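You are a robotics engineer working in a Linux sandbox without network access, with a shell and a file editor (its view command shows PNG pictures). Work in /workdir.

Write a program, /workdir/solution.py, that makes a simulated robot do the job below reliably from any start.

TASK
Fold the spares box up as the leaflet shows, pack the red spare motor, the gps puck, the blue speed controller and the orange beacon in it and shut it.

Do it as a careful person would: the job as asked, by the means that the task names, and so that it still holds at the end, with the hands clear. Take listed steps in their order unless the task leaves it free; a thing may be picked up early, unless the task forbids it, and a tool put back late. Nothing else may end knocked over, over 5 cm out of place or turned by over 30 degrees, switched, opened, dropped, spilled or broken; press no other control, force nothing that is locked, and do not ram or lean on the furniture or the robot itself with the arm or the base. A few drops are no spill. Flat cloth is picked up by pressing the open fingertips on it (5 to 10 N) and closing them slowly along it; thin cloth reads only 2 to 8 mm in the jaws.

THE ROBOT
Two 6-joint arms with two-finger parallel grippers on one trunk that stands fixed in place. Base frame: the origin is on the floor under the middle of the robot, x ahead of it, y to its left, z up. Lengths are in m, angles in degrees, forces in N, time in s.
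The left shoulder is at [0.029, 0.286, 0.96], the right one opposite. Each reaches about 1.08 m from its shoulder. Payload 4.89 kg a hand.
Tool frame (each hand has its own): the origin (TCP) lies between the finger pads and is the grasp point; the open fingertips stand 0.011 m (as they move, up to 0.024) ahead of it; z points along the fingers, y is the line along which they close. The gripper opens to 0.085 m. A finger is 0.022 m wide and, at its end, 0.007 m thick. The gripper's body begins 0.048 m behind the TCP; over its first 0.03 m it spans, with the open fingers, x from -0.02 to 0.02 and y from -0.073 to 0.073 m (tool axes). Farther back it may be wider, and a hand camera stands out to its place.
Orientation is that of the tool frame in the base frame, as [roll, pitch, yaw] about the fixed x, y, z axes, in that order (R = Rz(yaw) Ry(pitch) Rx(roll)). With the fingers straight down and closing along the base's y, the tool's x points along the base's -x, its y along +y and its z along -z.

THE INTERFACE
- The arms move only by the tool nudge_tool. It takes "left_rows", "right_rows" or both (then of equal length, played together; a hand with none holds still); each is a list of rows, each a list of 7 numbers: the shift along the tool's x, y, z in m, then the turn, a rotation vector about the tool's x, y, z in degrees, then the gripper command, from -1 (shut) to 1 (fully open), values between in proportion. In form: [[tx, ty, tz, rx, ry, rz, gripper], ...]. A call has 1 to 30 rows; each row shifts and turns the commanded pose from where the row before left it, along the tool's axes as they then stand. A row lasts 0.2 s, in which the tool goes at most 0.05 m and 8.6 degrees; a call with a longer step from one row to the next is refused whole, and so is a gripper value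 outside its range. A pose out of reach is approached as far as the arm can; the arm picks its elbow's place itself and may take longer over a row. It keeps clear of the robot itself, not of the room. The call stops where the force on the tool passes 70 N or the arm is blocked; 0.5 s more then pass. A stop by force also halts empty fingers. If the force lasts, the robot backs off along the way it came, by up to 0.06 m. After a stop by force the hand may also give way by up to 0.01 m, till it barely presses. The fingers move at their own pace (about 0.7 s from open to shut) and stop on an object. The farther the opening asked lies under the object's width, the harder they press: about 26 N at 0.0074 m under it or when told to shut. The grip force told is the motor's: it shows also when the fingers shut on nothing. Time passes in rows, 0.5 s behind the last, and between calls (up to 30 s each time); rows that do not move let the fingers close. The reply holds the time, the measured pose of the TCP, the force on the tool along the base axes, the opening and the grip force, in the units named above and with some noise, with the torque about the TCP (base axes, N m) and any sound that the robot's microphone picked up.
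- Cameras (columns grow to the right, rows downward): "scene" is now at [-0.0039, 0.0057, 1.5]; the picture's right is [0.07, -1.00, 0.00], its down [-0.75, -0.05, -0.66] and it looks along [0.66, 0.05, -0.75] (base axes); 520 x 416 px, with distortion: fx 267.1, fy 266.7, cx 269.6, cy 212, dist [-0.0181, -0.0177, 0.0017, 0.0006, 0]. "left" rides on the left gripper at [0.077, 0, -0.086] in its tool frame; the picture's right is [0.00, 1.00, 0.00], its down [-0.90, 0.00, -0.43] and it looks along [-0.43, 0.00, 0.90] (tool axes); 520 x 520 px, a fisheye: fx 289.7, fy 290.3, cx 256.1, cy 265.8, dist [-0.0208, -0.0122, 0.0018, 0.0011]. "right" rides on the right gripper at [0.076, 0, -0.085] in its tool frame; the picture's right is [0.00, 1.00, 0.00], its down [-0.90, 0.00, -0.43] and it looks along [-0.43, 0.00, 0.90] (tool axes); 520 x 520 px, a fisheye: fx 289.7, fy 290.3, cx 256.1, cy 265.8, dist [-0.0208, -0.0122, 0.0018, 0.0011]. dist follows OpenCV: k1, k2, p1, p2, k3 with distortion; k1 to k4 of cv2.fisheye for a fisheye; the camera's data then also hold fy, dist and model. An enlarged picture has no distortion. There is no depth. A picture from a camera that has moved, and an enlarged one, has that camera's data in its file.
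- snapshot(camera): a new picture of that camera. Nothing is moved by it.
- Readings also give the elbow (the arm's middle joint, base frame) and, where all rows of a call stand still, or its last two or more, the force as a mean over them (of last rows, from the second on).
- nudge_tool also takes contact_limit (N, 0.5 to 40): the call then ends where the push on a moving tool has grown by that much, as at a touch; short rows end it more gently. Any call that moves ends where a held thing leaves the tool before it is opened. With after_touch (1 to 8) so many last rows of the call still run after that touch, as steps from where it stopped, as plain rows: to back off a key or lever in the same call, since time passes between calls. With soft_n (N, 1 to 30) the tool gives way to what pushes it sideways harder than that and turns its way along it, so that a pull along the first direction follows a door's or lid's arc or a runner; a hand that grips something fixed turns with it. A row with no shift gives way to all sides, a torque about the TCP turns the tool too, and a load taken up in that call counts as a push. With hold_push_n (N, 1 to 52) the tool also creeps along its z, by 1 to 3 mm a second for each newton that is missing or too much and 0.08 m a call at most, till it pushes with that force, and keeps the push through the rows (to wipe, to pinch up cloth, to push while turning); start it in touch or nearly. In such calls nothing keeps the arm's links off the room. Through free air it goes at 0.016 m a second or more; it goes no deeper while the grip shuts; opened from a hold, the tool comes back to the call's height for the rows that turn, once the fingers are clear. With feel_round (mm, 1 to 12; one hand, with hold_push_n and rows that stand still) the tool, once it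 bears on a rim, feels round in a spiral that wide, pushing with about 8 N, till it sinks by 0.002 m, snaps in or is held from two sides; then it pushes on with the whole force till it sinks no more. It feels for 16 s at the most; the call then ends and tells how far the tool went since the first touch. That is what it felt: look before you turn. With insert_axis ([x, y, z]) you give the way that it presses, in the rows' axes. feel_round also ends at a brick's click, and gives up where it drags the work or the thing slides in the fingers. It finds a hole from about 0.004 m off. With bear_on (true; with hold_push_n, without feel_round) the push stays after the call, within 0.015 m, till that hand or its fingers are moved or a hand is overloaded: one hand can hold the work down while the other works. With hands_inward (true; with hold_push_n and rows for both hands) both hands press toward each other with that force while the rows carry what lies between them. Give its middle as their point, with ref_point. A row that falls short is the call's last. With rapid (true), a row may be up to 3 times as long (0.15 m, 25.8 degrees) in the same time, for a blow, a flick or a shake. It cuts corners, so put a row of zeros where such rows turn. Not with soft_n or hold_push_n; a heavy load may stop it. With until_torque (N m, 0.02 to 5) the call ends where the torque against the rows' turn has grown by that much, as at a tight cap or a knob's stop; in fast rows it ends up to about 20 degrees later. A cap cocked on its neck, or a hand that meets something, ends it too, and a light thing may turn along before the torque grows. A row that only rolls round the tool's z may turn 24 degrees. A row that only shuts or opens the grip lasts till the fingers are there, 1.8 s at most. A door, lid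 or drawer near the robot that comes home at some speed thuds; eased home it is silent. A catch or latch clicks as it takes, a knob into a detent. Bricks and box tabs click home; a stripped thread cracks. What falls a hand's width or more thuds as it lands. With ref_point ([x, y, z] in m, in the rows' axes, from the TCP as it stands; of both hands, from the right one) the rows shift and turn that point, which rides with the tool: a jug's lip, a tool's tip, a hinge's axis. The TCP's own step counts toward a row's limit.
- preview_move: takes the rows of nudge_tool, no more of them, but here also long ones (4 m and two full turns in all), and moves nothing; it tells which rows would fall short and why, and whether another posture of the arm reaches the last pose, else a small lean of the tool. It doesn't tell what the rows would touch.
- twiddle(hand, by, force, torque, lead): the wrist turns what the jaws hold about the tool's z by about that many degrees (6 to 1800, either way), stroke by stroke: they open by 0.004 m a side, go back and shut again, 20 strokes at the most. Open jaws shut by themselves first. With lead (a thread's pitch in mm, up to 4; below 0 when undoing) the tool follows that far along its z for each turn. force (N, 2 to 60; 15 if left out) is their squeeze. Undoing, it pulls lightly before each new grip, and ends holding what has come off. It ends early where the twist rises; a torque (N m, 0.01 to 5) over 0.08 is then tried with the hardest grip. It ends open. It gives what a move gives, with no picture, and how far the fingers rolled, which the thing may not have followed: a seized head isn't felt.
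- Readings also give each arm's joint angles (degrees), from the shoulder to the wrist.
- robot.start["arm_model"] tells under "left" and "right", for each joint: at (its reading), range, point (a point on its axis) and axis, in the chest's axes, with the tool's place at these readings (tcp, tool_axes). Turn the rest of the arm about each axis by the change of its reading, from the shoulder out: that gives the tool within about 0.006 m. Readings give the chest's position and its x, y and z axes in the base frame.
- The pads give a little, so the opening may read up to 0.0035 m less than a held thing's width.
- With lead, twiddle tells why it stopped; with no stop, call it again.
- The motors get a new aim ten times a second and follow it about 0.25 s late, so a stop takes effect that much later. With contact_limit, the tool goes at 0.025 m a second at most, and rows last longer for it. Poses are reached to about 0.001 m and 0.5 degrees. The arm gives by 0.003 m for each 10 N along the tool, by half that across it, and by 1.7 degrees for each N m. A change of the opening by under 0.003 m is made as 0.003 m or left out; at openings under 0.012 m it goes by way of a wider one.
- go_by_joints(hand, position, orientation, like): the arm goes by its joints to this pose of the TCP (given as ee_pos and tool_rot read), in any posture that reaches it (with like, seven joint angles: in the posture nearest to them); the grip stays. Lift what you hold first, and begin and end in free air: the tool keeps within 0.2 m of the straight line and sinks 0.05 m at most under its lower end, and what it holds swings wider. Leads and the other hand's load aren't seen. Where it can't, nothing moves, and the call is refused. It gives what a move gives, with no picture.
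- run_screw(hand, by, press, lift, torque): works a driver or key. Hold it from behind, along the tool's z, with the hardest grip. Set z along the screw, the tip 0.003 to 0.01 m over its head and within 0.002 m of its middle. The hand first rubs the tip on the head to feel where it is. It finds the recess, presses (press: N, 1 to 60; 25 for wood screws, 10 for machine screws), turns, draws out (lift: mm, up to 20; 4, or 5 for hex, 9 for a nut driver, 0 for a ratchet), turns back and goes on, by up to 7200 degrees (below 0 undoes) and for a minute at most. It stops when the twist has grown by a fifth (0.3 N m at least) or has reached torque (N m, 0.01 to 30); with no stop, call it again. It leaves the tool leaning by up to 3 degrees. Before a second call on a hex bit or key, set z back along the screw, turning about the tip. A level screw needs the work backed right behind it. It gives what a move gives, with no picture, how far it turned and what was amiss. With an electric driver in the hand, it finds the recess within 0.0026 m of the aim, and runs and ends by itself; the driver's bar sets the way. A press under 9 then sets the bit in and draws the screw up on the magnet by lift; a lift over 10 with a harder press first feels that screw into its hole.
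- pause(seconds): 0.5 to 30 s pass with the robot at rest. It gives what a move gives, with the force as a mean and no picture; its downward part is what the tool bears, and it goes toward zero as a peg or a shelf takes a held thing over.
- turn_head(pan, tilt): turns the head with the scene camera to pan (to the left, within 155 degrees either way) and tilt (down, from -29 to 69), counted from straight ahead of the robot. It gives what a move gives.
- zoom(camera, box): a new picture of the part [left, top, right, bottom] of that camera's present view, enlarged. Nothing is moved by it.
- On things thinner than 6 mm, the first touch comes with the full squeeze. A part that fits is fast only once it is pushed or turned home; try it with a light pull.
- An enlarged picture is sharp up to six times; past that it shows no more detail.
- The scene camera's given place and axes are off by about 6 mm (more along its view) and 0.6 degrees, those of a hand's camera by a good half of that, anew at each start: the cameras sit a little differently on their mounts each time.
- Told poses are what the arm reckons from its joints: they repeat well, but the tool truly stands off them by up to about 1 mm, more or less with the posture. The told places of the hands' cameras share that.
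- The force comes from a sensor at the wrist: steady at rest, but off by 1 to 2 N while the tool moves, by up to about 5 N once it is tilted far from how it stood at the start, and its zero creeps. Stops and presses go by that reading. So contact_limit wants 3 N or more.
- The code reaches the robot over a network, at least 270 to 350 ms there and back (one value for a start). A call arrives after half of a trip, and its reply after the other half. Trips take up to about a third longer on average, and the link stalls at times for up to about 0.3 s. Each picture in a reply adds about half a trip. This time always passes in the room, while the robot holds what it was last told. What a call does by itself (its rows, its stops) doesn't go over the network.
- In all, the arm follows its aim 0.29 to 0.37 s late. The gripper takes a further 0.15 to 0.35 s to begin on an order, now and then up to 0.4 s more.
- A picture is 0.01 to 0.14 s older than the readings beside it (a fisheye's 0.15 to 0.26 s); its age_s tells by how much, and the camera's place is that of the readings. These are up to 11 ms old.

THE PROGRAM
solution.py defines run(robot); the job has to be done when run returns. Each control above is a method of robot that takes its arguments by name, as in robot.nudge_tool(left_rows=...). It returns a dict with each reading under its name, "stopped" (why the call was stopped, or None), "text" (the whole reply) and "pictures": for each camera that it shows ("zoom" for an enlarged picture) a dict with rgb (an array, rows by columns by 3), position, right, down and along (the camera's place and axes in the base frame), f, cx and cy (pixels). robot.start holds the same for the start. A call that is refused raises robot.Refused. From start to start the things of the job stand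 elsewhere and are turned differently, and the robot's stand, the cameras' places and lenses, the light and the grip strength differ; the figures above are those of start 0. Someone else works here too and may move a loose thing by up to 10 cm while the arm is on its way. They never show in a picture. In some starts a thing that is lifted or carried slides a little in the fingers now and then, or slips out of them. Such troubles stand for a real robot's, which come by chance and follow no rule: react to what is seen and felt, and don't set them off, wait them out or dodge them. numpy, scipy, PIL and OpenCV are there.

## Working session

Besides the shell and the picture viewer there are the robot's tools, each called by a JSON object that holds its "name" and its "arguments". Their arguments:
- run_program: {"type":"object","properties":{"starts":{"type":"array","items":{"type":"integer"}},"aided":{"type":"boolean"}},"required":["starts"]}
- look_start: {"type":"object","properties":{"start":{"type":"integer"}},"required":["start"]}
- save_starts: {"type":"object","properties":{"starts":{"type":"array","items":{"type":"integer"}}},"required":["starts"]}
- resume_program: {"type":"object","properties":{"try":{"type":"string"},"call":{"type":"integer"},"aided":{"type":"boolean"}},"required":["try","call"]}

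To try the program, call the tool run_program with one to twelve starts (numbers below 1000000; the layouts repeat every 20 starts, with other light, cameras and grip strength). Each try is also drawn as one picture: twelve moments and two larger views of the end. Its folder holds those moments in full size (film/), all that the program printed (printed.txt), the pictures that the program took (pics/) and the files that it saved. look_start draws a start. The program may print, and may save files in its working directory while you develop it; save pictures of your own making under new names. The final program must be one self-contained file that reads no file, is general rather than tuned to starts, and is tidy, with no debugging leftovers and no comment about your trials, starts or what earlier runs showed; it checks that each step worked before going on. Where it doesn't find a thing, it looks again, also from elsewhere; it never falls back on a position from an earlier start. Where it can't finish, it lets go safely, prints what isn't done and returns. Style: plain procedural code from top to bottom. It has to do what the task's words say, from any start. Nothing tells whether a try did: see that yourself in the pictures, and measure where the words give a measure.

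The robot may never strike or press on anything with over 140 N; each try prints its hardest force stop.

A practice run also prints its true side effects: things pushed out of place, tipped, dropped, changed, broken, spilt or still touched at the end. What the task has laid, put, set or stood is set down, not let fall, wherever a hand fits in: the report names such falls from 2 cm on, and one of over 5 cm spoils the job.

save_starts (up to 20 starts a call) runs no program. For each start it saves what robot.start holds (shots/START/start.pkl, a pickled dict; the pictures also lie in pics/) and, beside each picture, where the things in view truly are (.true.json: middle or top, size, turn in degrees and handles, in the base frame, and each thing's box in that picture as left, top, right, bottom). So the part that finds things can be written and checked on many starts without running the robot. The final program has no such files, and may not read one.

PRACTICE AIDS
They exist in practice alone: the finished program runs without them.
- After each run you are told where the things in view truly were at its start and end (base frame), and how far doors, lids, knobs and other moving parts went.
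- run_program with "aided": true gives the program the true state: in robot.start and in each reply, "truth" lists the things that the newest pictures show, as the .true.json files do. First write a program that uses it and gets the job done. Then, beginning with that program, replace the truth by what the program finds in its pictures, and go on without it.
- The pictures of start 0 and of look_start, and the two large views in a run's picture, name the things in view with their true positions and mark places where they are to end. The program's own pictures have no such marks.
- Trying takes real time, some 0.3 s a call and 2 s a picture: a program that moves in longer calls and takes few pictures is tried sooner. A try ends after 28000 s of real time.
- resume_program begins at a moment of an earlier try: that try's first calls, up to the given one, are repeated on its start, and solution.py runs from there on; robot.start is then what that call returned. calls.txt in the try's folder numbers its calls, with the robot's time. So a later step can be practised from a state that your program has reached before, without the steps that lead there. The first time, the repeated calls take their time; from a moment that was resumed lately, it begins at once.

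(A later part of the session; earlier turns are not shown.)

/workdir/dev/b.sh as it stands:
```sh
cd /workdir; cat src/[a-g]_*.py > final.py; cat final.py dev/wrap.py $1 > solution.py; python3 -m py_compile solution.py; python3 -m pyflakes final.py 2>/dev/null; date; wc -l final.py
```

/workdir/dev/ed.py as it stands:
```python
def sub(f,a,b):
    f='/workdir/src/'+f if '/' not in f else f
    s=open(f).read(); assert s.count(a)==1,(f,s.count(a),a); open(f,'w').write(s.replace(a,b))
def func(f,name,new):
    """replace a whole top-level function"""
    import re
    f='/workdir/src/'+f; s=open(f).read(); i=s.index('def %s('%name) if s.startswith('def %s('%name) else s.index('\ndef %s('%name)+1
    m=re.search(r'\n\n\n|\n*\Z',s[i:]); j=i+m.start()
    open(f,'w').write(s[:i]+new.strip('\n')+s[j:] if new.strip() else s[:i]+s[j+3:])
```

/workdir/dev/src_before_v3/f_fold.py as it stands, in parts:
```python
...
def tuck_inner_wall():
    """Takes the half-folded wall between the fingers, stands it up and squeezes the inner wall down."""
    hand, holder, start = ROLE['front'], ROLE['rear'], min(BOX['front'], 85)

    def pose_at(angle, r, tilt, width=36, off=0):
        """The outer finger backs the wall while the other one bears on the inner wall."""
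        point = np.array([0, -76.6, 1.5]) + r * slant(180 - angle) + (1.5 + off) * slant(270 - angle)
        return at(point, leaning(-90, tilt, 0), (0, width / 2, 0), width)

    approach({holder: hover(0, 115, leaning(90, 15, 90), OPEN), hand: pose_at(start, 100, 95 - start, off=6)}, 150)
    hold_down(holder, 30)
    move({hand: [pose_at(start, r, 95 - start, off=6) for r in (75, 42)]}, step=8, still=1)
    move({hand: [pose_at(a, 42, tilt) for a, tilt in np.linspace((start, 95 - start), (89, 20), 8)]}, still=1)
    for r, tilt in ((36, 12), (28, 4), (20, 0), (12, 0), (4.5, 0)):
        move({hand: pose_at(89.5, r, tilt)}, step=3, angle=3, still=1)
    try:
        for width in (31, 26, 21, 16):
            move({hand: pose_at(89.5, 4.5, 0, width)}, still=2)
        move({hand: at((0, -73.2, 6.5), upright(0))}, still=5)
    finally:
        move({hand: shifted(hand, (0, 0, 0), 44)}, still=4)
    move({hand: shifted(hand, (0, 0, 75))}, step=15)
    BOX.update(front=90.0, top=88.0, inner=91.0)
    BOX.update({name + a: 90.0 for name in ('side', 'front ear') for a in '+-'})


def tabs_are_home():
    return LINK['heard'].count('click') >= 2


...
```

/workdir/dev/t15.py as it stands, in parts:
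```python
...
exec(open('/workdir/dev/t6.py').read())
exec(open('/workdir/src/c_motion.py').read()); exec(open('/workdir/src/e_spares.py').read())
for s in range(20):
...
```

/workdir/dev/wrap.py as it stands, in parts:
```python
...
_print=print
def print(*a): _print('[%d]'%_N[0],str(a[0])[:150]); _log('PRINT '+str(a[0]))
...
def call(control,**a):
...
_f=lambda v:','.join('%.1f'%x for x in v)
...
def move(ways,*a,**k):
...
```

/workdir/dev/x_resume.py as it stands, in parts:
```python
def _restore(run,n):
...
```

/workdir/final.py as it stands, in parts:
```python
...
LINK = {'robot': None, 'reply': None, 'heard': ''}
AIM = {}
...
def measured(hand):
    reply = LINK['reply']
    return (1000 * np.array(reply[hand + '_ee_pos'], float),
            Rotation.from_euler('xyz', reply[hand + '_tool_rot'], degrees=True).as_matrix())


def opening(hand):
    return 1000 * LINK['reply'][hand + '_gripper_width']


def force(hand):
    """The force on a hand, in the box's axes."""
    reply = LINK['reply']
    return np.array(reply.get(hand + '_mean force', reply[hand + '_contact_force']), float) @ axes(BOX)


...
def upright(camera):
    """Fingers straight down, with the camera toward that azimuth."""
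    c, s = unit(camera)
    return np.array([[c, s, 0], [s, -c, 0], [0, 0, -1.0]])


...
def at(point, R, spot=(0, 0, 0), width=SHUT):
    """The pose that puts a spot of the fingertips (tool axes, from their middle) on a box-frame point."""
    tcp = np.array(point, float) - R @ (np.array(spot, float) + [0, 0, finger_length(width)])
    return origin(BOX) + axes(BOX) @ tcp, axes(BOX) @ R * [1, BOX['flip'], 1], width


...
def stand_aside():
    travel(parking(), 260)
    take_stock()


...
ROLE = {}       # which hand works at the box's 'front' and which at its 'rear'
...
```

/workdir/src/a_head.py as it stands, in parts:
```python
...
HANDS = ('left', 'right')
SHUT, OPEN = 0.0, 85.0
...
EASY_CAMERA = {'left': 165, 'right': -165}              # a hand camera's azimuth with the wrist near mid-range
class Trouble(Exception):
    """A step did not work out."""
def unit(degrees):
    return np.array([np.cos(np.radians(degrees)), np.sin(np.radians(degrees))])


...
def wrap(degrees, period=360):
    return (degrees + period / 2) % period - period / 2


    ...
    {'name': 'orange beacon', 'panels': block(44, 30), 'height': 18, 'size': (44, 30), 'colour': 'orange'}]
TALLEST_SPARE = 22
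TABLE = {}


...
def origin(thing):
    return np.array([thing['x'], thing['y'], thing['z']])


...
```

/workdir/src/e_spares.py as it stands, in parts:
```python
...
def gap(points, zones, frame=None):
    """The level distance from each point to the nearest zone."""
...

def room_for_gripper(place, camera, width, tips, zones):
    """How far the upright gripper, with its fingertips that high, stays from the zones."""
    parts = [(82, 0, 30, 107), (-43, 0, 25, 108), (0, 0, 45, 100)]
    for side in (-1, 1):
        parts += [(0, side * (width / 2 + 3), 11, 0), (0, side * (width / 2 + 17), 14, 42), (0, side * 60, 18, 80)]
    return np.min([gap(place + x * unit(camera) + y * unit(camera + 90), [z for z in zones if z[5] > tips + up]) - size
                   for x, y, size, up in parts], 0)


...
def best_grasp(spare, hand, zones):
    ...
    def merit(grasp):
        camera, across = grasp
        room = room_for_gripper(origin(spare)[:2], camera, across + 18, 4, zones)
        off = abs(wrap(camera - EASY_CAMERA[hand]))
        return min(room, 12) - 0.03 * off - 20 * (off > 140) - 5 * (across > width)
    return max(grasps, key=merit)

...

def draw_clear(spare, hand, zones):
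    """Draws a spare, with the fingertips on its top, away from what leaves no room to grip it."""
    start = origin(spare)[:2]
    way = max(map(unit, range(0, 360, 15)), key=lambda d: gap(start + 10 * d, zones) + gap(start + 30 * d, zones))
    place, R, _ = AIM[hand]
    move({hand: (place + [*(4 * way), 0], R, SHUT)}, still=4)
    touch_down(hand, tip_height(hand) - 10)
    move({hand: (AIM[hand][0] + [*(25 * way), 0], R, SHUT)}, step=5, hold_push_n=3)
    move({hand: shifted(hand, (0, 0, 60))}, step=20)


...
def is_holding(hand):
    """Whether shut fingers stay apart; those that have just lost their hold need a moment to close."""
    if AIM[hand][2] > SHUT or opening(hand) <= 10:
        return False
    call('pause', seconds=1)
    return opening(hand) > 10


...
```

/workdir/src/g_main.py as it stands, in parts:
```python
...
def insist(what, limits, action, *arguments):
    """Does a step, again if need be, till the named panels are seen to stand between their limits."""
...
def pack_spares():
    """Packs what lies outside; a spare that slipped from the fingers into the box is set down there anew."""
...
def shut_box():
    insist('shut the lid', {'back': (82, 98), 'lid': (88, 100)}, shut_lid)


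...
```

```bash
cd /workdir && cat dev/mk.sh dev/x_resume.py; sed -n '158,166p' runs/051_start131/calls.txt | cut -c1-250; ls runs/051_start131 | grep st_ | tr '\n' ' '; grep -n "tuck_inner" runs/050_start206/log.txt | head -16 | cut -c1-150
```

```text
mk () 
{ 
    python3 -c "print('_STATE=',open('runs/$1/st_$2.pkl','rb').read())" > /tmp/st.py;
    cat /tmp/st.py dev/x_resume.py $3 > /tmp/x.py;
    sh dev/b.sh /tmp/x.py
}
def _restore(run,n):
    S=_pickle.loads(_STATE)
    BOX.update(S['BOX']); TABLE.update(S['TABLE']); ROLE.update(S['ROLE'])
    if 'TC' in S: TABLE['colour']=S['TC']['scene']
    for k in MOUNTS: MOUNTS[k][:]=S['MOUNTS'][k]
    for s,t in zip(SPARES,S['SPARES']): s.update(t)
    AIM.update(S['AIM']); take_stock(); LINK['heard']='click click'
    LINK['scene']=prepare(call('snapshot',camera='scene')['pictures']['scene'],'scene')
158 333.4 s nudge_tool
159 335.6 s nudge_tool
160 337.2 s nudge_tool
161 338.7 s nudge_tool
162 340.2 s nudge_tool
163 342.4 s nudge_tool
164 344.7 s nudge_tool
165 346.8 s nudge_tool
166 351.6 s nudge_tool
st_003.pkl st_004.pkl st_006.pkl st_010.pkl st_011.pkl st_013.pkl st_014.pkl st_015.pkl st_017.pkl st_019.pkl st_020.pkl st_022.pkl st_027.pkl st_028.pkl st_030.pkl st_035.pkl st_036.pkl st_038.pkl st_043.pkl st_044.pkl st_046.pkl st_047.pkl st_049.pkl st_050.pkl st_051.pkl st_053.pkl st_068.pkl st_069.pkl st_070.pkl st_072.pkl st_085.pkl st_086.pkl st_087.pkl st_089.pkl st_103.pkl st_104.pkl st_105.pkl st_107.pkl st_121.pkl st_122.pkl st_123.pkl st_125.pkl st_143.pkl st_144.pkl st_145.pkl st_147.pkl st_167.pkl st_168.pkl st_169.pkl st_171.pkl st_173.pkl st_174.pkl st_176.pkl st_196.pkl st_197.pkl st_198.pkl st_200.pkl st_202.pkl st_203.pkl st_205.pkl st_225.pkl st_226.pkl st_227.pkl st_229.pkl st_234.pkl st_239.pkl st_244.pkl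 st_245.pkl st_246.pkl st_248.pkl st_268.pkl st_269.pkl st_270.pkl st_272.pkl st_277.pkl st_278.pkl st_279.pkl st_281.pkl st_293.pkl st_294.pkl st_295.pkl st_297.pkl st_312.pkl st_313.pkl st_314.pkl st_316.pkl st_330.pkl st_331.pkl st_332.pkl st_334.pkl st_349.pkl st_350.pkl st_351.pkl st_353.pkl st_361.pkl st_362.pkl st_363.pkl st_365.pkl st_366.pkl st_367.pkl st_369.pkl st_371.pkl st_380.pkl st_381.pkl st_382.pkl st_384.pkl st_386.pkl st_393.pkl st_394.pkl st_395.pkl st_397.pkl st_399.pkl st_409.pkl st_410.pkl st_411.pkl st_413.pkl st_415.pkl st_423.pkl st_424.pkl st_425.pkl st_427.pkl st_429.pkl st_436.pkl st_437.pkl st_438.pkl st_440.pkl st_442.pkl st_452.pkl st_453.pkl st_454.pkl st_456.pkl st_458.pkl st_466.pkl st_467.pkl st_468.pkl st_470.pkl st_472.pkl st_482.pkl st_483.pkl st_484.pkl st_486.pkl st_488.pkl st_496.pkl st_497.pkl st_498.pkl st_500.pkl st_507.pkl st_508.pkl st_509.pkl st_511.pkl st_518.pkl st_519.pkl st_520.pkl st_522.pkl st_529.pkl st_530.pkl st_531.pkl st_533.pkl st_551.pkl st_552.pkl st_553.pkl 178:[202 419] move:1508<tuck_inner_wall:1120 |l 0.5,-95.2,43.2 e 0.5,-0.7,0.6 F -2.5,1.1,1.7 w36 |r F 7.0,4.2,30.4
179:[203 422] move:1508<tuck_inner_wall:1121 |l 0.7,-62.6,50.7 e 0.8,-0.7,1.1 F -1.6,-0.7,0.6 w36 |r F 6.5,4.0,30.5
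180:[204 423] move:1508<tuck_inner_wall:1123 |l 0.8,-61.4,42.2 e 0.9,-0.6,1.0 F -1.5,0.2,2.3 w36 |r F 6.2,4.1,30.5
181:[205 425] move:1508<tuck_inner_wall:1123 |l 0.7,-60.6,32.0 e 0.7,-0.3,1.2 F -1.0,-0.1,3.2 w36 |r F 6.2,4.1,30.2
182:[206 427] move:1508<tuck_inner_wall:1123 |l 0.7,-60.4,23.2 e 0.8,-0.2,1.7 F -0.6,0.9,4.5 w36 |r F 4.3,4.5,30.0
183:[207 429] move:1508<tuck_inner_wall:1123 |l 0.4,-60.3,15.9 e 0.5,-0.0,2.4 F -1.3,-0.6,5.0 w37 |r F 4.0,4.3,30.1
184:[208 431] move:1508<tuck_inner_wall:1123 |l 1.0,-60.0,7.3 e 1.1,0.2,1.3 F -0.6,0.3,3.5 w38 |r F 4.0,4.1,29.9
185:[209 432] move:1508<tuck_inner_wall:1126 |l 0.8,-62.6,5.5 e 0.9,0.1,-0.5 F 1.4,1.9,0.4 w33 |r F 3.8,4.2,30.0
186:[210 434] move:1508<tuck_inner_wall:1126 |l 0.5,-65.4,5.1 e 0.7,-0.2,-0.9 F 1.6,2.1,0.2 w27 |r F 3.7,4.0,29.9
188:[212 437] move:1508<tuck_inner_wall:1126 |l 0.7,-66.0,6.3 e 0.7,1.6,0.3 F 1.3,6.0,0.1 w26 |r F 3.4,3.7,29.8
189:[213 440] move:1508<tuck_inner_wall:1126 |l 0.3,-68.0,6.3 e 0.3,2.0,0.3 F 1.1,6.7,0.4 w23 |r F 2.8,2.1,29.6
190:[214 442] move:1508<tuck_inner_wall:1127 |l -0.0,-72.7,6.5 e 0.1,0.3,-0.0 F -1.5,4.1,0.3 w14 |r F 3.5,1.1,29.5
191:[215 445] move:1508<tuck_inner_wall:1129 |l 0.4,-72.9,9.0 e 0.5,0.3,0.3 F -0.8,0.3,0.5 w44 |r F 3.6,1.3,29.5
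192:[216 447] move:1508<tuck_inner_wall:1130 |l 0.4,-73.3,84.1 e 0.5,-0.1,0.4 F 0.0,-0.2,-0.3 w44 |r F 3.3,1.2,29.0
218:[246 497] move:1508<tuck_inner_wall:1120 |l 0.5,-71.0,51.2 e 0.6,-0.8,5.5 F 2.0,-5.0,14.4 w38 |r F 3.4,4.2,29.3
219:[247 500] move:1508<tuck_inner_wall:1121 |l -0.0,-66.0,56.4 e 0.2,-3.7,7.0 F 2.2,-11.4,19.2 w39 |r F 3.0,4.5,28.7
```

```bash
cd /workdir && cat > /tmp/e1.py <<'E'
def run(robot):
    LINK.update(robot=robot, reply=robot.start)
    _restore(0,0); h=ROLE['front']; AIM[h]=(*measured(h),SHUT)
    def rep(t): _print(t,'w %.1f g %.1f F'%(opening(h),LINK['reply'][h+'_gripper_force']),_f(force(h)))
    base=at((0,-73.2,6.5),upright(0))
    rep('start'); move({h:base},still=5); rep('wait')
    for by in ((3,0,0),(-3,0,0),(0,0,0),(0,0,2),(0,0,0),(0,-3,0),(0,-6,0),(0,0,0)):
        move({h:at(np.array([0,-73.2,6.5])+by,upright(0))},still=3); rep(str(by))
E
. dev/mk.sh; mk 051_start131 147 /tmp/e1.py
```

```text
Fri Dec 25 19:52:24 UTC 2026
1423 final.py
```

{"name": "resume_program", "arguments": {"try": "051_start131", "call": 163, "aided": true}}

```text
start 131: the program ran to its end; ended at 360 s after 10 calls; force stops 0; side effects: spares box front is still touched; spares box inner is still touched; spares box back is still touched; picture: runs/052_start131/film.png
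truly, at the start (base frame, m): spares box middle [0.499, 0.129, 0.741], turned 162.0 degrees; red spare motor middle [0.45, -0.218, 0.751], turned 9.0 degrees; spares box inside top [0.499, 0.127, 0.743], turned 162.0 degrees; gps puck middle [0.676, -0.16, 0.749], turned 94.0 degrees; blue speed controller middle [0.567, 0.379, 0.748], turned -26.0 degrees; orange beacon middle [0.707, 0.331, 0.749], turned -47.0 degrees; spares box left lid wing middle [0.536, -0.095, 0.741], turned to 0.0 degrees (shut 90.0, open 0.0); spares box left back ear middle [0.577, -0.003, 0.741], turned to 0.0 degrees (shut 90.0, open 0.0); spares box inner wall middle [0.549, 0.277, 0.741], turned to -0.0 degrees (shut 90.0, open 0.0); spares box lid middle [0.437, -0.058, 0.741], turned to -0.0 degrees (shut 90.0, open 0.0); spares box lid flap middle [0.408, -0.145, 0.741], turned to 0.0 degrees (shut 90.0, open 0.0); spares box wall top middle [0.54, 0.251, 0.741], turned to -0.0 degrees (shut 90.0, open 0.0); spares box left front ear middle [0.642, 0.189, 0.741], turned to -0.0 degrees (shut 90.0, open 0.0); spares box front wall middle [0.531, 0.225, 0.741], turned to -0.0 degrees (shut 90.0, open 0.0); spares box back wall middle [0.467, 0.033, 0.741], turned to -0.0 degrees (shut 90.0, open 0.0); spares box left side middle [0.609, 0.092, 0.741], turned to 0.0 degrees (shut 90.0, open 0.0)
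truly, at the end (base frame, m): spares box middle [0.521, 0.139, 0.741], turned -180.0 degrees; red spare motor middle [0.45, -0.218, 0.751], turned 9.0 degrees; spares box inside top [0.521, 0.137, 0.743], turned -180.0 degrees; gps puck middle [0.676, -0.16, 0.749], turned 94.0 degrees; blue speed controller middle [0.567, 0.379, 0.748], turned -26.0 degrees; orange beacon middle [0.707, 0.331, 0.749], turned -47.0 degrees; spares box inner wall middle [0.52, 0.209, 0.768], turned to 105.1 degrees (shut 90.0, open 0.0); spares box front wall middle [0.52, 0.216, 0.766], turned to 90.4 degrees (shut 90.0, open 0.0); spares box back wall middle [0.521, 0.038, 0.741], turned to -0.1 degrees (shut 90.0, open 0.0); spares box wall top middle [0.52, 0.212, 0.791], turned to 75.2 degrees (shut 90.0, open 0.0); spares box right front ear middle [0.458, 0.212, 0.766], turned to 89.8 degrees (shut 90.0, open 0.0); spares box left front ear middle [0.583, 0.212, 0.766], turned to 89.8 degrees (shut 90.0, open 0.0); spares box right back ear middle [0.456, 0.065, 0.766], turned to 87.6 degrees (shut 90.0, open 0.0); spares box left back ear middle [0.585, 0.064, 0.766], turned to 85.7 degrees (shut 90.0, open 0.0); spares box lid middle [0.521, -0.058, 0.742], turned to 0.7 degrees (shut 90.0, open 0.0); spares box right side middle [0.429, 0.139, 0.766], turned to 89.7 degrees (shut 90.0, open 0.0)
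truly, parts that move: spares box left lid wing turns from 90 (shut) to 0 (open) degrees: 0 at the start, 0 to 0.1 on the way, 0.1 at the end; spares box left back ear turns from 90 (shut) to 0 (open) degrees: 0 at the start, -27.9 to 147.8 on the way, 85.7 at the end; spares box inner wall turns from 90 (shut) to 0 (open) degrees: -0 at the start, -0 to 108.4 on the way, 105.1 at the end; spares box lid turns from 90 (shut) to 0 (open) degrees: -0 at the start, -0.1 to 0.9 on the way, 0.7 at the end; spares box lid flap turns from 90 (shut) to 0 (open) degrees: 0 at the start, 0 to 0.1 on the way, 0.1 at the end; spares box wall top turns from 90 (shut) to 0 (open) degrees: -0 at the start, -0 to 98.2 on the way, 75.2 at the end; spares box left front ear turns from 90 (shut) to 0 (open) degrees: -0 at the start, -27.9 to 149.4 on the way, 89.8 at the end; spares box front wall turns from 90 (shut) to 0 (open) degrees: -0 at the start, -0.2 to 90.9 on the way, 90.4 at the end
start w 17.3 g 16.1 F -0.6,6.2,1.0
wait w 9.2 g 19.0 F -0.2,0.3,3.9
(3, 0, 0) w 9.2 g 18.6 F -6.0,-2.1,1.1
(-3, 0, 0) w 9.2 g 18.2 F 6.5,-2.3,3.6
(0, 0, 0) w 9.2 g 17.9 F -3.2,-2.3,1.6
(0, 0, 2) w 9.2 g 18.4 F -3.4,-1.9,0.4
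(0, 0, 0) w 9.2 g 18.6 F -2.8,-2.5,1.1
(0, -3, 0) w 9.2 g 18.2 F -2.8,5.4,1.4
(0, -6, 0) w 9.2 g 17.9 F -0.5,12.0,1.8
(0, 0, 0) w 9.2 g 18.2 F -0.7,-4.1,2.5
```

```bash
cd /workdir && python3 - <<'E'
import sys; sys.path.insert(0,'dev')
from ed import *
sub('f_fold.py',"""        move({hand: at((0, -73.2, 6.5), upright(0))}, still=5)
""","""        # The card gives slowly; where the squeeze alone falls short, the arm draws the inner wall along.
        for pull in (0, 0, 2, 4):
            move({hand: at((0, -73.2 - pull, 6.5), upright(0))}, still=9)
            if opening(hand) < 11:
                break
""")
# held by the shaft
sub('e_spares.py',"""    if AIM[hand][2] > SHUT or opening(hand) <= 10:
        return False
    call('pause', seconds=1)
    return opening(hand) > 10
""","""    if AIM[hand][2] > SHUT or opening(hand) < THINNEST_HOLD:
        return False
    call('pause', seconds=1)
    return opening(hand) >= THINNEST_HOLD
""")
sub('a_head.py',"TALLEST_SPARE = 22\n","TALLEST_SPARE = 22\nTHINNEST_HOLD = 2       # a motor that slides down in the fingers may stay caught by its shaft\n")
func('e_spares.py','room_for_gripper','''
def rooms(place, camera, width, tips, zones):
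    """How far each part of the upright gripper, with its fingertips that high, stays from the zones."""
    parts = [(82, 0, 30, 107), (-43, 0, 25, 108), (0, 0, 45, 100)]
    for side in (-1, 1):
        parts += [(0, side * (width / 2 + 3), 11, 0), (0, side * (width / 2 + 17), 14, 42), (0, side * 60, 18, 80)]
    return np.array([gap(place + x * unit(camera) + y * unit(camera + 90), [z for z in zones if z[5] > tips + up]) - r
                     for x, y, r, up in parts])


def room_for_gripper(place, camera, width, tips, zones):
    return rooms(place, camera, width, tips, zones).min(0)
''')
sub('e_spares.py',"""        room = room_for_gripper(origin(spare)[:2], camera, across + 18, 4, zones)
        off = abs(wrap(camera - EASY_CAMERA[hand]))
        return min(room, 12) - 0.03 * off - 20 * (off > 140) - 5 * (across > width)
""","""        room = rooms(origin(spare)[:2], camera, across + 18, 4, zones)
        off = abs(wrap(camera - EASY_CAMERA[hand]))
        return min(room.min(), 12) + room[room < 0].sum() - 0.03 * off - 20 * (off > 140) - 5 * (across > width)
""")
sub('e_spares.py',"""        draw_clear(spare, hand, zones)
        raise Trouble(f'the {spare["name"]} had to be drawn clear')
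""","""        # Not every spare follows the fingertips, so each third time the fingers feel their way down to it.
        spare['cramped'] = spare.get('cramped', 0) + 1
        if spare['cramped'] % 3:
            draw_clear(spare, hand, zones)
            raise Trouble(f'the {spare["name"]} had to be drawn clear')
""")
E
ls runs/050_start206 | grep -E "st_(19|20)"; grep -h "w[0-9] \|w[0-9]$" runs/051_start*/log.txt | grep -o " w[0-9]\b" | sort | uniq -c
cat > /tmp/e1.py <<'E'
def run(robot):
    LINK.update(robot=robot, reply=robot.start)
    _restore(0,0); LINK['heard']=''
    for h in HANDS: AIM[h]=(*measured(h),opening(h) if opening(h)>3 else 0)
    insist('tuck the inner wall in', {'front': (80, 100)}, tuck_inner_wall)
    insist('press the tabs home', {'front': (80, 100)}, press_tabs)
    _print(tabs_are_home())
E
sed -n 160,178p runs/050_start206/log.txt | cut -c1-120
```

```text
st_193.pkl
st_194.pkl
st_195.pkl
st_197.pkl
   2217  w0
     16  w3
      7  w5
      8  w9
[181 375] move:1508<meet_edge:1028 |l 1.0,-191.3,0.1 e 0.9,-2.6,0.1 F 0.3,-8.3,2.2 w0 |r F 7.0,7.4,38.8
[182 377] move:1508<push_until:591 |l 0.9,-191.4,0.1 e 0.9,-3.6,0.1 F -1.5,-11.7,2.4 w0 |r F 6.9,7.6,38.8
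[183 382] move:1508<fold_front:1101 |l 1.3,-61.5,82.6 e 1.2,1.3,1.3 F 0.8,-1.1,2.7 w0 |r F 6.8,6.2,38.5
[184 384] move:1508<fold_front:1103 |l 1.3,-50.8,74.5 e 1.2,0.1,1.5 F -0.8,-0.0,3.9 w0 |r F 6.0,6.8,38.4
[185 386] move:1508<fold_front:1103 |l 1.5,-40.8,61.5 e 1.5,1.1,1.5 F -1.0,0.1,3.9 w0 |r F 6.0,6.3,38.3
[186 387] move:1508<fold_front:1103 |l 1.3,-37.1,52.0 e 1.2,0.9,2.0 F -1.2,-0.0,5.9 w0 |r F 5.7,6.3,38.3
[187 389] move:1508<fold_front:1103 |l 1.2,-35.4,43.0 e 1.1,0.6,3.0 F -0.1,-0.7,6.3 w0 |r F 5.7,6.1,38.5
[188 390] move:1508<fold_front:1103 |l 1.5,-33.7,31.7 e 1.4,1.3,1.7 F -0.3,0.6,4.9 w0 |r F 5.7,5.7,38.1
[189 392] move:1508<fold_front:1103 |l 1.4,-35.6,26.8 e 1.3,1.3,2.8 F -0.4,1.5,6.0 w0 |r F 5.5,6.1,38.0
[191 398] move:1508<fold_front:1105 |l 1.0,-36.1,90.1 e 0.9,0.9,0.1 F -0.3,-0.2,0.1 w0 |r F 5.0,5.1,38.0
[192 401] move:1508<travel:542 |l 0.2,-39.0,184.5 e 0.1,1.0,-0.5 F -0.2,0.0,0.0 w0 |r 0.5,190.0,180.6 e 0.4,-0.1,-4.4 F 
[195 401] SURVEY ['front', 'top'] q0.96 at 505,31,179.8 z739.9 front 53/52 top 54/56 inner 19/18 side+ 87/87 frontE+ 88/
[196 407] move:1508<travel:542 |l 0.2,-129.5,133.1 e 0.2,-0.1,-0.1 F -1.7,1.3,0.2 w36 |r -0.2,104.2,140.0 e -0.1,-0.1,0.
[197 407] locate at 505,30,179.8 z739.9 front 53/52 top 54/56 inner 19/18 side+ 87/? frontE+ 88/88 backE+ 88/89 side- 87
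[198 410] move:1508<approach:684 |l 0.2,-129.6,88.9 e 0.2,-0.2,-0.0 F -2.1,1.4,0.8 w36 |r -0.3,104.7,14.2 e -0.3,0.4,-0.
[199 412] move:1508<hold_down:568 |r -0.7,104.8,5.8 e -0.7,0.5,0.0 F 0.1,0.3,0.7 w85 True
[200 414] move:1508<hold_down:572 |r -0.9,104.9,4.9 e -0.9,1.8,9.1 F 5.5,4.1,22.3 w86
[201 416] move:1508<hold_down:573 |r -1.0,104.8,4.7 e -1.0,1.7,8.9 F 6.8,4.6,29.3 w86
[202 419] move:1508<tuck_inner_wall:1120 |l 0.5,-95.2,43.2 e 0.5,-0.7,0.6 F -2.5,1.1,1.7 w36 |r F 7.0,4.2,30.4
```

```bash
cd /workdir && grep -E " w[1-4]\b" runs/05[01]_start*/log.txt runs/044*/log.txt | sed 's/runs\///; s/\/log.txt//; s/move:15[0-9]*<//' | cut -c1-200 | awk '{k=$1" "$3; sub(/:\[[0-9]+/,"",k)} !(k in s){s[k]=1; print}' | head -40
```

```text
050_start115:[284 605] lower_tray:1196 |r -0.6,276.4,16.0 e -0.6,-0.6,-0.4 F -0.9,0.4,-0.3 w3
050_start115:[285 608] lower_tray:1197 |r 0.2,199.2,160.1 e 0.2,-0.6,-0.3 F -1.0,-0.6,-0.4 w3
050_start200:[282 605] lower_tray:1196 |l 0.3,276.6,16.5 e 0.3,-0.5,0.3 F -0.6,0.2,1.1 w3
050_start200:[283 608] lower_tray:1197 |l 0.6,200.5,160.5 e 0.7,0.8,0.2 F -0.3,1.2,-0.7 w3
050_start205:[248 545] lower_tray:1196 |r -0.4,277.2,15.2 e -0.3,-0.2,-0.8 F -0.6,-0.8,1.2 w3
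050_start205:[249 548] lower_tray:1197 |r -0.1,200.5,159.7 e 0.0,0.2,-0.8 F 0.3,0.9,-0.1 w3
050_start206:[380 783] lower_tray:1196 |r -0.5,276.0,15.5 e -0.6,-1.1,-0.8 F -0.4,0.0,0.3 w3
050_start206:[381 786] lower_tray:1197 |r -0.6,198.8,159.6 e -0.7,-0.9,-0.8 F -0.2,-0.8,1.6 w3
050_start207:[261 555] lower_tray:1196 |r 0.4,277.1,16.4 e 0.4,-0.4,0.3 F 0.8,0.3,-0.7 w3
050_start207:[262 558] lower_tray:1197 |r 0.5,199.7,161.4 e 0.5,-0.6,0.8 F 0.3,0.6,0.5 w3
050_start213:[320 669] lower_tray:1196 |r 1.0,277.6,16.8 e 0.9,0.4,0.6 F -0.0,0.4,0.3 w3
050_start213:[321 672] lower_tray:1197 |r 0.6,200.1,161.1 e 0.5,0.2,0.7 F -1.5,0.4,0.1 w3
050_start218:[312 657] lower_tray:1196 |r -0.5,276.3,15.4 e -0.6,-0.7,-0.9 F -1.6,0.2,0.0 w3
050_start218:[313 660] lower_tray:1197 |r 0.5,199.7,159.7 e 0.6,-0.1,-0.7 F 0.0,0.6,-0.4 w3
050_start219:[258 575] lower_tray:1196 |r 1.2,276.2,15.9 e 1.2,-1.3,-0.2 F 0.3,0.4,1.8 w3
050_start219:[259 579] lower_tray:1197 |r 0.2,199.3,160.3 e 0.2,-1.0,-0.3 F -1.0,0.4,0.0 w3
051_start115:[283 612] lower_tray:1212 |r 0.6,277.0,16.3 e 0.7,-0.0,-0.0 F -0.9,0.5,-0.3 w3
051_start115:[284 615] lower_tray:1213 |r 0.5,199.5,161.0 e 0.5,-0.2,0.6 F -0.8,-0.1,-0.2 w3
051_start121:[254 539] lower_tray:1212 |l 0.7,277.3,16.0 e 0.6,0.1,-0.2 F 0.5,1.5,-0.2 w3
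051_start121:[255 542] lower_tray:1213 |l 0.6,199.3,160.7 e 0.6,-0.5,0.3 F 0.2,0.4,-1.7 w3
051_start122:[241 546] lower_tray:1212 |r 2.2,277.7,16.7 e 2.2,0.3,0.6 F 0.4,0.3,2.0 w3
051_start122:[242 549] lower_tray:1213 |r 0.9,200.6,161.5 e 0.8,0.5,1.0 F -0.7,0.6,0.8 w3
051_start124:[256 572] lower_tray:1212 |r -0.5,277.0,15.6 e -0.5,-0.6,-0.4 F 0.6,3.7,0.5 w3
051_start124:[257 575] lower_tray:1213 |r 0.1,200.2,160.3 e 0.1,0.0,-0.3 F -0.4,-0.9,-0.2 w3
051_start131:[356 732] lower_tray:1212 |r 0.1,276.9,16.1 e 0.2,-0.7,0.1 F 1.4,-0.7,1.8 w3
051_start131:[357 735] lower_tray:1213 |r 0.7,200.0,161.3 e 0.7,-0.5,0.7 F -0.5,-0.8,1.4 w3
051_start200:[272 601] lower_tray:1212 |l 0.2,277.1,15.9 e 0.1,0.0,-0.3 F -0.9,-0.5,1.7 w3
051_start200:[273 604] lower_tray:1213 |l -0.0,199.7,160.2 e -0.0,-0.1,-0.2 F -0.2,0.5,-0.8 w3
051_start205:[247 544] lower_tray:1212 |r -0.3,275.9,15.8 e -0.4,-1.5,-0.3 F -0.8,-0.7,0.9 w3
051_start205:[248 547] lower_tray:1213 |r -0.5,199.1,160.8 e -0.5,-0.8,0.3 F -0.1,1.0,0.3 w3
051_start207:[259 559] lower_tray:1212 |r 0.5,276.4,16.2 e 0.4,-0.9,0.0 F 0.6,0.3,-1.1 w3
051_start207:[260 562] lower_tray:1213 |r 1.0,199.8,160.9 e 0.9,-0.4,0.4 F -0.2,0.4,0.9 w3
044_start20:[271 596] lower_tray:1160<insist:1278 |l -0.2,277.7,15.8 e -0.3,0.1,-0.2 F 0.5,0.1,0.2 w3
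044_start20:[272 599] lower_tray:1161<insist:1278 |l -0.2,200.7,160.9 e -0.2,0.4,0.4 F 0.7,0.6,-0.9 w3
044_start21:[256 560] lower_tray:1160<insist:1278 |l 0.1,276.1,16.4 e 0.1,-0.9,0.1 F 1.0,0.4,0.6 w3
044_start21:[257 563] lower_tray:1161<insist:1278 |l -0.8,199.0,160.7 e -0.7,-0.7,0.3 F 0.5,0.1,0.3 w3
044_start22:[243 513] lower_tray:1160<insist:1278 |r -1.1,277.6,16.6 e -1.1,0.3,0.4 F -0.4,0.6,0.7 w3
044_start22:[244 516] lower_tray:1161<insist:1278 |r 0.2,199.6,160.9 e 0.2,-0.4,0.4 F 0.5,0.2,-0.2 w3
044_start23:[260 570] lower_tray:1160<insist:1278 |r -0.4,277.5,16.2 e -0.4,0.1,0.2 F -1.3,-1.8,1.8 w3
044_start23:[261 574] lower_tray:1161<insist:1278 |r 0.2,199.9,159.9 e 0.2,-0.4,-0.7 F 1.8,0.6,-0.5 w3
```

```bash
cd /workdir && . dev/mk.sh; mk 050_start206 195 /tmp/e1.py; awk 'length>120' final.py
```

```text
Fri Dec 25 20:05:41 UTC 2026
1435 final.py
```

{"name": "resume_program", "arguments": {"try": "050_start206", "call": 195, "aided": true}}

```text
start 206: the program ran to its end; ended at 471 s after 36 calls; force stops 0; side effects: none; picture: runs/053_start206/film.png
truly, at the start (base frame, m): spares box middle [0.461, -0.039, 0.741], turned 149.0 degrees; red spare motor middle [0.598, -0.256, 0.751], turned -74.0 degrees; spares box inside top [0.461, -0.041, 0.743], turned 149.0 degrees; gps puck middle [0.732, -0.276, 0.749], turned 4.0 degrees; blue speed controller middle [0.605, 0.256, 0.748], turned 28.0 degrees; orange beacon middle [0.663, 0.155, 0.749], turned 29.0 degrees; spares box left back ear middle [0.508, -0.186, 0.741], turned to 0.0 degrees (shut 90.0, open 0.0); spares box left lid wing middle [0.447, -0.265, 0.741], turned to 0.0 degrees (shut 90.0, open 0.0); spares box left side middle [0.561, -0.1, 0.741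], turned to 0.0 degrees (shut 90.0, open 0.0); spares box lid middle [0.359, -0.207, 0.741], turned to -0.0 degrees (shut 90.0, open 0.0); spares box back wall middle [0.409, -0.126, 0.741], turned to -0.0 degrees (shut 90.0, open 0.0); spares box lid flap middle [0.311, -0.285, 0.741], turned to 0.0 degrees (shut 90.0, open 0.0); spares box inner wall middle [0.543, 0.095, 0.741], turned to -0.0 degrees (shut 90.0, open 0.0); gps mast middle [0.777, 0.517, 0.79], turned 90.0 degrees; spares box wall top middle [0.529, 0.071, 0.741], turned to -0.0 degrees (shut 90.0, open 0.0); spares box left front ear middle [0.614, -0.012, 0.741], turned to -0.0 degrees (shut 90.0, open 0.0)
truly, at the end (base frame, m): spares box middle [0.506, 0.032, 0.742], turned 180.0 degrees; red spare motor middle [0.621, -0.3, 0.751], turned -74.0 degrees; spares box inside top [0.506, 0.03, 0.743], turned 180.0 degrees; gps puck middle [0.732, -0.276, 0.749], turned 4.0 degrees; blue speed controller middle [0.605, 0.256, 0.748], turned 28.0 degrees; orange beacon middle [0.368, 0.212, 0.749], turned 29.0 degrees; spares box wall top middle [0.506, 0.105, 0.791], turned to 87.7 degrees (shut 90.0, open 0.0); spares box inner wall middle [0.506, 0.101, 0.767], turned to 91.4 degrees (shut 90.0, open 0.0); spares box front wall middle [0.506, 0.108, 0.766], turned to 89.4 degrees (shut 90.0, open 0.0); spares box lid middle [0.505, -0.166, 0.741], turned to 0.0 degrees (shut 90.0, open 0.0); spares box right side middle [0.414, 0.032, 0.766], turned to 90.0 degrees (shut 90.0, open 0.0); spares box left side middle [0.597, 0.031, 0.766], turned to 90.1 degrees (shut 90.0, open 0.0); spares box right back ear middle [0.442, -0.042, 0.766], turned to 88.5 degrees (shut 90.0, open 0.0); spares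 box left back ear middle [0.569, -0.044, 0.766], turned to 86.4 degrees (shut 90.0, open 0.0); spares box back wall middle [0.505, -0.07, 0.742], turned to -0.0 degrees (shut 90.0, open 0.0); spares box lid flap middle [0.504, -0.257, 0.742], turned to 0.3 degrees (shut 90.0, open 0.0)
truly, parts that move: spares box left back ear turns from 90 (shut) to 0 (open) degrees: 0 at the start, -27.9 to 148.9 on the way, 86.4 at the end; spares box left lid wing turns from 90 (shut) to 0 (open) degrees: 0 at the start, 0 to 0.2 on the way, 0.1 at the end; spares box left side turns from 90 (shut) to 0 (open) degrees: 0 at the start, 0 to 146.6 on the way, 90.1 at the end; spares box lid turns from 90 (shut) to 0 (open) degrees: -0 at the start, -0.1 to 0.8 on the way, 0 at the end; spares box back wall turns from 90 (shut) to 0 (open) degrees: -0 at the start, -0.6 to 0.5 on the way, -0 at the end; spares box lid flap turns from 90 (shut) to 0 (open) degrees: 0 at the start, 0 to 0.3 on the way, 0.3 at the end; spares box inner wall turns from 90 (shut) to 0 (open) degrees: -0 at the start, -0 to 108.5 on the way, 91.4 at the end; spares box wall top turns from 90 (shut) to 0 (open) degrees: -0 at the start, -0 to 98.6 on the way, 87.7 at the end
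True
```

```bash
cd /workdir && d=$(ls -d runs/*start206 | tail -1); grep -E "tuck_inner|heard|SURVEY" $d/log.txt | cut -c1-150 | tail -14
cat > /tmp/e2.py <<'E'
def run(robot):
    LINK.update(robot=robot, reply=robot.start)
    _restore(0,0)
    try:
        pack_spares(); shut_box()
    except Trouble as t: print('STOP %s'%t)
    stand_aside()
E
. dev/mk.sh; mk 051_start200 285 /tmp/e2.py
```

```text
[13 429] tuck_inner_wall:1147<insist:1349 |l 0.2,-60.4,17.5 e 0.4,-0.3,4.0 F -0.3,-4.2,7.9 w38 |r F 3.6,5.1,29.8
[14 431] tuck_inner_wall:1147<insist:1349 |l 0.6,-60.4,8.2 e 0.7,-0.2,2.2 F 0.7,-3.2,5.9 w38 |r F 3.5,4.6,29.9
[15 432] tuck_inner_wall:1150<insist:1349 |l 0.4,-62.7,6.3 e 0.5,-0.0,0.3 F 1.0,-1.3,0.5 w34 |r F 3.5,4.6,30.0
[16 435] tuck_inner_wall:1150<insist:1349 |l 0.2,-65.9,6.5 e 0.3,-0.9,0.5 F -0.1,-4.2,0.9 w28 |r F 3.4,4.5,29.9
[17 436] tuck_inner_wall:1150<insist:1349 |l 0.3,-67.1,6.9 e 0.4,0.4,0.9 F -1.3,-0.9,0.5 w26 |r F 3.3,4.5,30.0
[18 438] tuck_inner_wall:1150<insist:1349 |l 0.4,-68.3,7.6 e 0.4,1.7,1.6 F -1.6,5.2,0.6 w23 |r F 3.2,3.7,29.9
[19 441] tuck_inner_wall:1153<insist:1349 |l 0.7,-71.7,7.4 e 0.7,1.1,0.9 F -1.5,6.3,0.9 w17 |r F 2.9,2.7,29.9
[20 444] tuck_inner_wall:1153<insist:1349 |l 0.6,-72.3,7.3 e 0.7,0.6,0.8 F -1.6,4.6,0.7 w16 |r F 2.9,2.5,29.9
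[21 447] tuck_inner_wall:1153<insist:1349 |l 0.4,-75.8,7.3 e 0.4,-0.6,0.8 F 0.6,-0.5,0.5 w9 |r F 2.5,2.3,29.7
[22 449] tuck_inner_wall:1157<insist:1349 |l 0.3,-75.0,8.9 e 0.3,0.2,0.2 F -0.2,-0.5,0.3 w44 |r F 2.4,2.2,29.7
[23 451] tuck_inner_wall:1158<insist:1349 |l 0.8,-75.2,84.3 e 0.8,0.0,0.6 F -0.2,-0.3,-0.2 w44 |r F 2.3,2.3,29.5
[27 456] SURVEY ['front'] q0 at 505,31,179.9 z739.9 front 90/90 top 88/79 inner 91/100 side+ 90/90 frontE+ 90/90 backE+ 88/88 side- 90/90 frontE- 90/9
[31 464] heard: click, click in move:487<move:1470
[36 469] SURVEY ['front'] q0 at 506,31,179.9 z739.9 front 90/89 top 88/88 inner 91/91 side+ 90/90 frontE+ 90/90 backE+ 88/88 side- 90/90 frontE- 90/90
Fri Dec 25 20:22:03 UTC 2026
1435 final.py
```

{"name": "resume_program", "arguments": {"try": "051_start200", "call": 291, "aided": true}}

```text
start 200: the program ran to its end; ended at 1003 s after 240 calls; force stops 0; side effects: spare motor on the floor; spare motor was dropped, not set down; picture: runs/054_start200/film.png
truly, at the start (base frame, m): spares box middle [0.698, -0.055, 0.741], turned 5.0 degrees; red spare motor middle [0.729, -0.283, 0.751], turned 52.0 degrees; spares box inside top [0.698, -0.053, 0.743], turned 5.0 degrees; gps puck middle [0.532, -0.303, 0.749], turned 104.0 degrees; blue speed controller middle [0.825, 0.25, 0.748], turned 11.0 degrees; orange beacon middle [0.528, 0.295, 0.749], turned 56.0 degrees; spares box lid flap middle [0.675, 0.233, 0.741], turned to 0.0 degrees (shut 90.0, open 0.0); spares box left lid wing middle [0.577, 0.137, 0.741], turned to 0.0 degrees (shut 90.0, open 0.0); spares box lid middle [0.683, 0.142, 0.741], turned to 0.0 degrees (shut 90.0, open 0.0); spares box right lid wing middle [0.788, 0.154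, 0.741], turned to 0.0 degrees (shut 90.0, open 0.0); spares box left back ear middle [0.575, 0.037, 0.741], turned to 0.0 degrees (shut 90.0, open 0.0); spares box back wall middle [0.69, 0.046, 0.741], turned to -0.0 degrees (shut 90.0, open 0.0); spares box left front ear middle [0.591, -0.166, 0.741], turned to -0.0 degrees (shut 90.0, open 0.0); spares box right back ear middle [0.806, 0.055, 0.741], turned to 0.0 degrees (shut 90.0, open 0.0); spares box inner wall middle [0.711, -0.211, 0.741], turned to 0.0 degrees (shut 90.0, open 0.0); spares box wall top middle [0.709, -0.183, 0.741], turned to -0.0 degrees (shut 90.0, open 0.0)
truly, at the end (base frame, m): spares box middle [0.574, -0.066, 0.741], turned 0.0 degrees; red spare motor middle [0.513, -0.854, 0.011], turned 155.0 degrees; spares box inside top [0.574, -0.064, 0.743], turned 0.0 degrees; gps puck middle [0.532, -0.303, 0.749], turned 104.0 degrees; blue speed controller middle [0.723, 0.313, 0.748], turned 12.0 degrees; orange beacon middle [0.515, 0.295, 0.749], turned 57.0 degrees; spares box lid flap middle [0.575, 0.151, 0.889], turned to 57.2 degrees (shut 90.0, open 0.0); spares box left lid wing middle [0.491, 0.091, 0.837], turned to 100.3 degrees (shut 90.0, open 0.0); spares box left front ear middle [0.512, -0.139, 0.767], turned to 89.6 degrees (shut 90.0, open 0.0); spares box wall top middle [0.574, -0.14, 0.791], turned to 84.5 degrees (shut 90.0, open 0.0); spares box front wall middle [0.574, -0.143, 0.766], turned to 89.4 degrees (shut 90.0, open 0.0); spares box lid middle [0.575, 0.101, 0.821], turned to 0.4 degrees (shut 90.0, open 0.0); spares box inner wall middle [0.574, -0.136, 0.767], turned to 94.6 degrees (shut 90.0, open 0.0); orange push-on propeller middle [0.607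, 0.675, 0.761], turned 0.0 degrees; spares box right lid wing middle [0.658, 0.091, 0.837], turned to 100.3 degrees (shut 90.0, open 0.0); spares box left side middle [0.482, -0.066, 0.766], turned to 88.9 degrees (shut 90.0, open 0.0)
truly, parts that move: spares box lid flap turns from 90 (shut) to 0 (open) degrees: 0 at the start, 0 to 98.5 on the way, 57.2 at the end; spares box left lid wing turns from 90 (shut) to 0 (open) degrees: 0 at the start, 0 to 168.3 on the way, 100.3 at the end; spares box lid turns from 90 (shut) to 0 (open) degrees: 0 at the start, -0.2 to 0.9 on the way, 0.4 at the end; spares box right lid wing turns from 90 (shut) to 0 (open) degrees: 0 at the start, 0 to 168.6 on the way, 100.3 at the end; spares box left back ear turns from 90 (shut) to 0 (open) degrees: 0 at the start, -27.4 to 148.4 on the way, 85.9 at the end; spares box back wall turns from 90 (shut) to 0 (open) degrees: -0 at the start, -0.7 to 87.4 on the way, 41.2 at the end; spares box left front ear turns from 90 (shut) to 0 (open) degrees: -0 at the start, -27.4 to 149 on the way, 89.6 at the end; spares box right back ear turns from 90 (shut) to 0 (open) degrees: 0 at the start, -23.8 to 150.7 on the way, 86.6 at the end
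[11] While packing: the red spare motor is not where it was seen.
[23] While packing: the red spare motor is not to be seen.
[35] While packing: the red spare motor is not to be seen.
[47] While packing: the red spare motor is not to be seen.
[59] While packing: the red spare motor is not to be seen.
[71] While packing: the red spare motor is not to be seen.
[83] While packing: the red spare motor is not to be seen.
[95] While packing: the red spare motor is not to be seen.
[107] While packing: the red spare motor is not to be seen.
[119] While packing: the red spare motor is not to be seen.
[131] While packing: the red spare motor is not to be seen.
[143] While packing: the red spare motor is not to be seen.
[155] While packing: the red spare motor is not to be seen.
[167] While packing: the red spare motor is not to be seen.
[179] While packing: the red spare motor is not to be seen.
[191] While packing: the red spare motor is not to be seen.
[203] While packing: the red spare motor is not to be seen.
[215] While packing: the red spare motor is not to be seen.
[227] While packing: the red spare motor is not to be seen.
[239] While packing: the red spare motor is not to be seen.
[239] STOP could not pack all spares
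```

```bash
cd /workdir && sed 's/pack_spares(); shut_box()/set_down(); pack_spares(); shut_box()/' /tmp/e2.py > /tmp/e3.py; . dev/mk.sh; mk 051_start200 285 /tmp/e3.py
```

```text
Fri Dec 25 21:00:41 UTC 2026
1435 final.py
```

{"name": "resume_program", "arguments": {"try": "051_start200", "call": 291, "aided": true}}

```text
start 200: the program ran to its end; ended at 858 s after 98 calls; force stops 0; side effects: none; picture: runs/055_start200/film.png
truly, at the start (base frame, m): spares box middle [0.698, -0.055, 0.741], turned 5.0 degrees; red spare motor middle [0.729, -0.283, 0.751], turned 52.0 degrees; spares box inside top [0.698, -0.053, 0.743], turned 5.0 degrees; gps puck middle [0.532, -0.303, 0.749], turned 104.0 degrees; blue speed controller middle [0.825, 0.25, 0.748], turned 11.0 degrees; orange beacon middle [0.528, 0.295, 0.749], turned 56.0 degrees; spares box lid flap middle [0.675, 0.233, 0.741], turned to 0.0 degrees (shut 90.0, open 0.0); spares box left lid wing middle [0.577, 0.137, 0.741], turned to 0.0 degrees (shut 90.0, open 0.0); spares box lid middle [0.683, 0.142, 0.741], turned to 0.0 degrees (shut 90.0, open 0.0); spares box right lid wing middle [0.788, 0.154, 0.741], turned to 0.0 degrees (shut 90.0, open 0.0); spares box left back ear middle [0.575, 0.037, 0.741], turned to 0.0 degrees (shut 90.0, open 0.0); spares box back wall middle [0.69, 0.046, 0.741], turned to -0.0 degrees (shut 90.0, open 0.0); spares box left front ear middle [0.591, -0.166, 0.741], turned to -0.0 degrees (shut 90.0, open 0.0); spares box right back ear middle [0.806, 0.055, 0.741], turned to 0.0 degrees (shut 90.0, open 0.0); spares box inner wall middle [0.711, -0.211, 0.741], turned to 0.0 degrees (shut 90.0, open 0.0); spares box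 wall top middle [0.709, -0.183, 0.741], turned to -0.0 degrees (shut 90.0, open 0.0)
truly, at the end (base frame, m): spares box middle [0.574, -0.066, 0.741], turned 0.0 degrees; spares box wall top middle [0.575, -0.14, 0.791], turned to 84.5 degrees (shut 90.0, open 0.0); spares box front wall middle [0.575, -0.143, 0.766], turned to 89.4 degrees (shut 90.0, open 0.0); spares box inner wall middle [0.575, -0.136, 0.767], turned to 94.6 degrees (shut 90.0, open 0.0); spares box lid flap middle [0.575, -0.132, 0.769], turned to 86.7 degrees (shut 90.0, open 0.0); orange push-on propeller middle [0.607, 0.675, 0.761], turned 0.0 degrees; spares box left side middle [0.483, -0.067, 0.766], turned to 89.3 degrees (shut 90.0, open 0.0); spares box left lid wing middle [0.491, -0.062, 0.771], turned to 99.6 degrees (shut 90.0, open 0.0); spares box lid middle [0.574, -0.059, 0.79], turned to 93.0 degrees (shut 90.0, open 0.0); green push-on propeller middle [0.657, 0.675, 0.761], turned 0.0 degrees
truly, parts that move: spares box lid flap turns from 90 (shut) to 0 (open) degrees: 0 at the start, 0 to 97.6 on the way, 86.7 at the end; spares box left lid wing turns from 90 (shut) to 0 (open) degrees: 0 at the start, 0 to 100.3 on the way, 99.6 at the end; spares box lid turns from 90 (shut) to 0 (open) degrees: 0 at the start, 0 to 93 on the way, 93 at the end; spares box right lid wing turns from 90 (shut) to 0 (open) degrees: 0 at the start, 0 to 100.3 on the way, 99.6 at the end; spares box left back ear turns from 90 (shut) to 0 (open) degrees: 0 at the start, 0 to 90 on the way, 89.5 at the end; spares box back wall turns from 90 (shut) to 0 (open) degrees: -0 at the start, -0 to 90.5 on the way, 87.5 at the end; spares box left front ear turns from 90 (shut) to 0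 (open) degrees: -0 at the start, -0 to -0 on the way, -0 at the end; spares box right back ear turns from 90 (shut) to 0 (open) degrees: 0 at the start, 0 to 90 on the way, 89.5 at the end
```

```bash
cd /workdir && d=$(ls -d runs/*start200 | tail -1); head -12 $d/log.txt | cut -c1-170; . dev/mk.sh; mk 051_start205 260 /tmp/e3.py
```

```text
[3 640] set_down:924<run:1530 |r -102.2,-146.1,18.6 e 0.1,0.3,0.0 F 0.7,0.2,-0.7 w5 True
[4 642] set_down:927<run:1530 |r -102.2,-146.1,18.5 e 0.1,0.3,0.1 F 0.4,0.1,-1.4 w17
[5 643] set_down:928<run:1530 |r -101.7,-146.2,78.5 e 0.6,0.2,0.1 F 0.4,0.6,-1.9 w17
[6 648] travel:545<stand_back:664 |l 0.1,190.1,215.2 e 0.0,0.2,0.2 F 0.2,0.6,-0.2 w0 |r 0.0,-39.8,215.2 e 0.0,0.3,0.2 F 0.4,-0.0,-0.8 w0
[9 648] SURVEY ['back'] q0 at 576,-65,0.3 z740.0 front 90/89 top 88/84 inner 91/95 back 42/41 flap 59/57 side+ 90/89 wing+ 102/100 frontE+ 90/? backE+ 87/? side- 90/89 wi
[9 648] SPARE red right1 False true [0.676, -0.212, 0.751] tilt 0
[9 648] SPARE white right1 False true [0.532, -0.303, 0.749] tilt 0
[9 648] SPARE blue right1 False true [0.723, 0.313, 0.748] tilt 0
[9 648] SPARE orange right1 False true [0.515, 0.295, 0.749] tilt 0
[10 653] travel:545<stand_aside:560 |l 123.5,465.7,240.9 e 0.0,0.0,0.9 F -0.5,-0.1,-0.1 w0 |r 127.5,-335.2,238.9 e 0.1,-0.8,-1.1 F 1.1,1.1,-1.8 w0
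[11 653] SPARE red scene1 True at 679,-210 err 3.5,2.4,-0.0 true [0.676, -0.212, 0.751] tilt 0
[11 653] SPARE white scene1 True at 536,-301 err 4.5,2.5,0.0 true [0.532, -0.303, 0.749] tilt 0
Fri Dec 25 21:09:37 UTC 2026
1435 final.py
```

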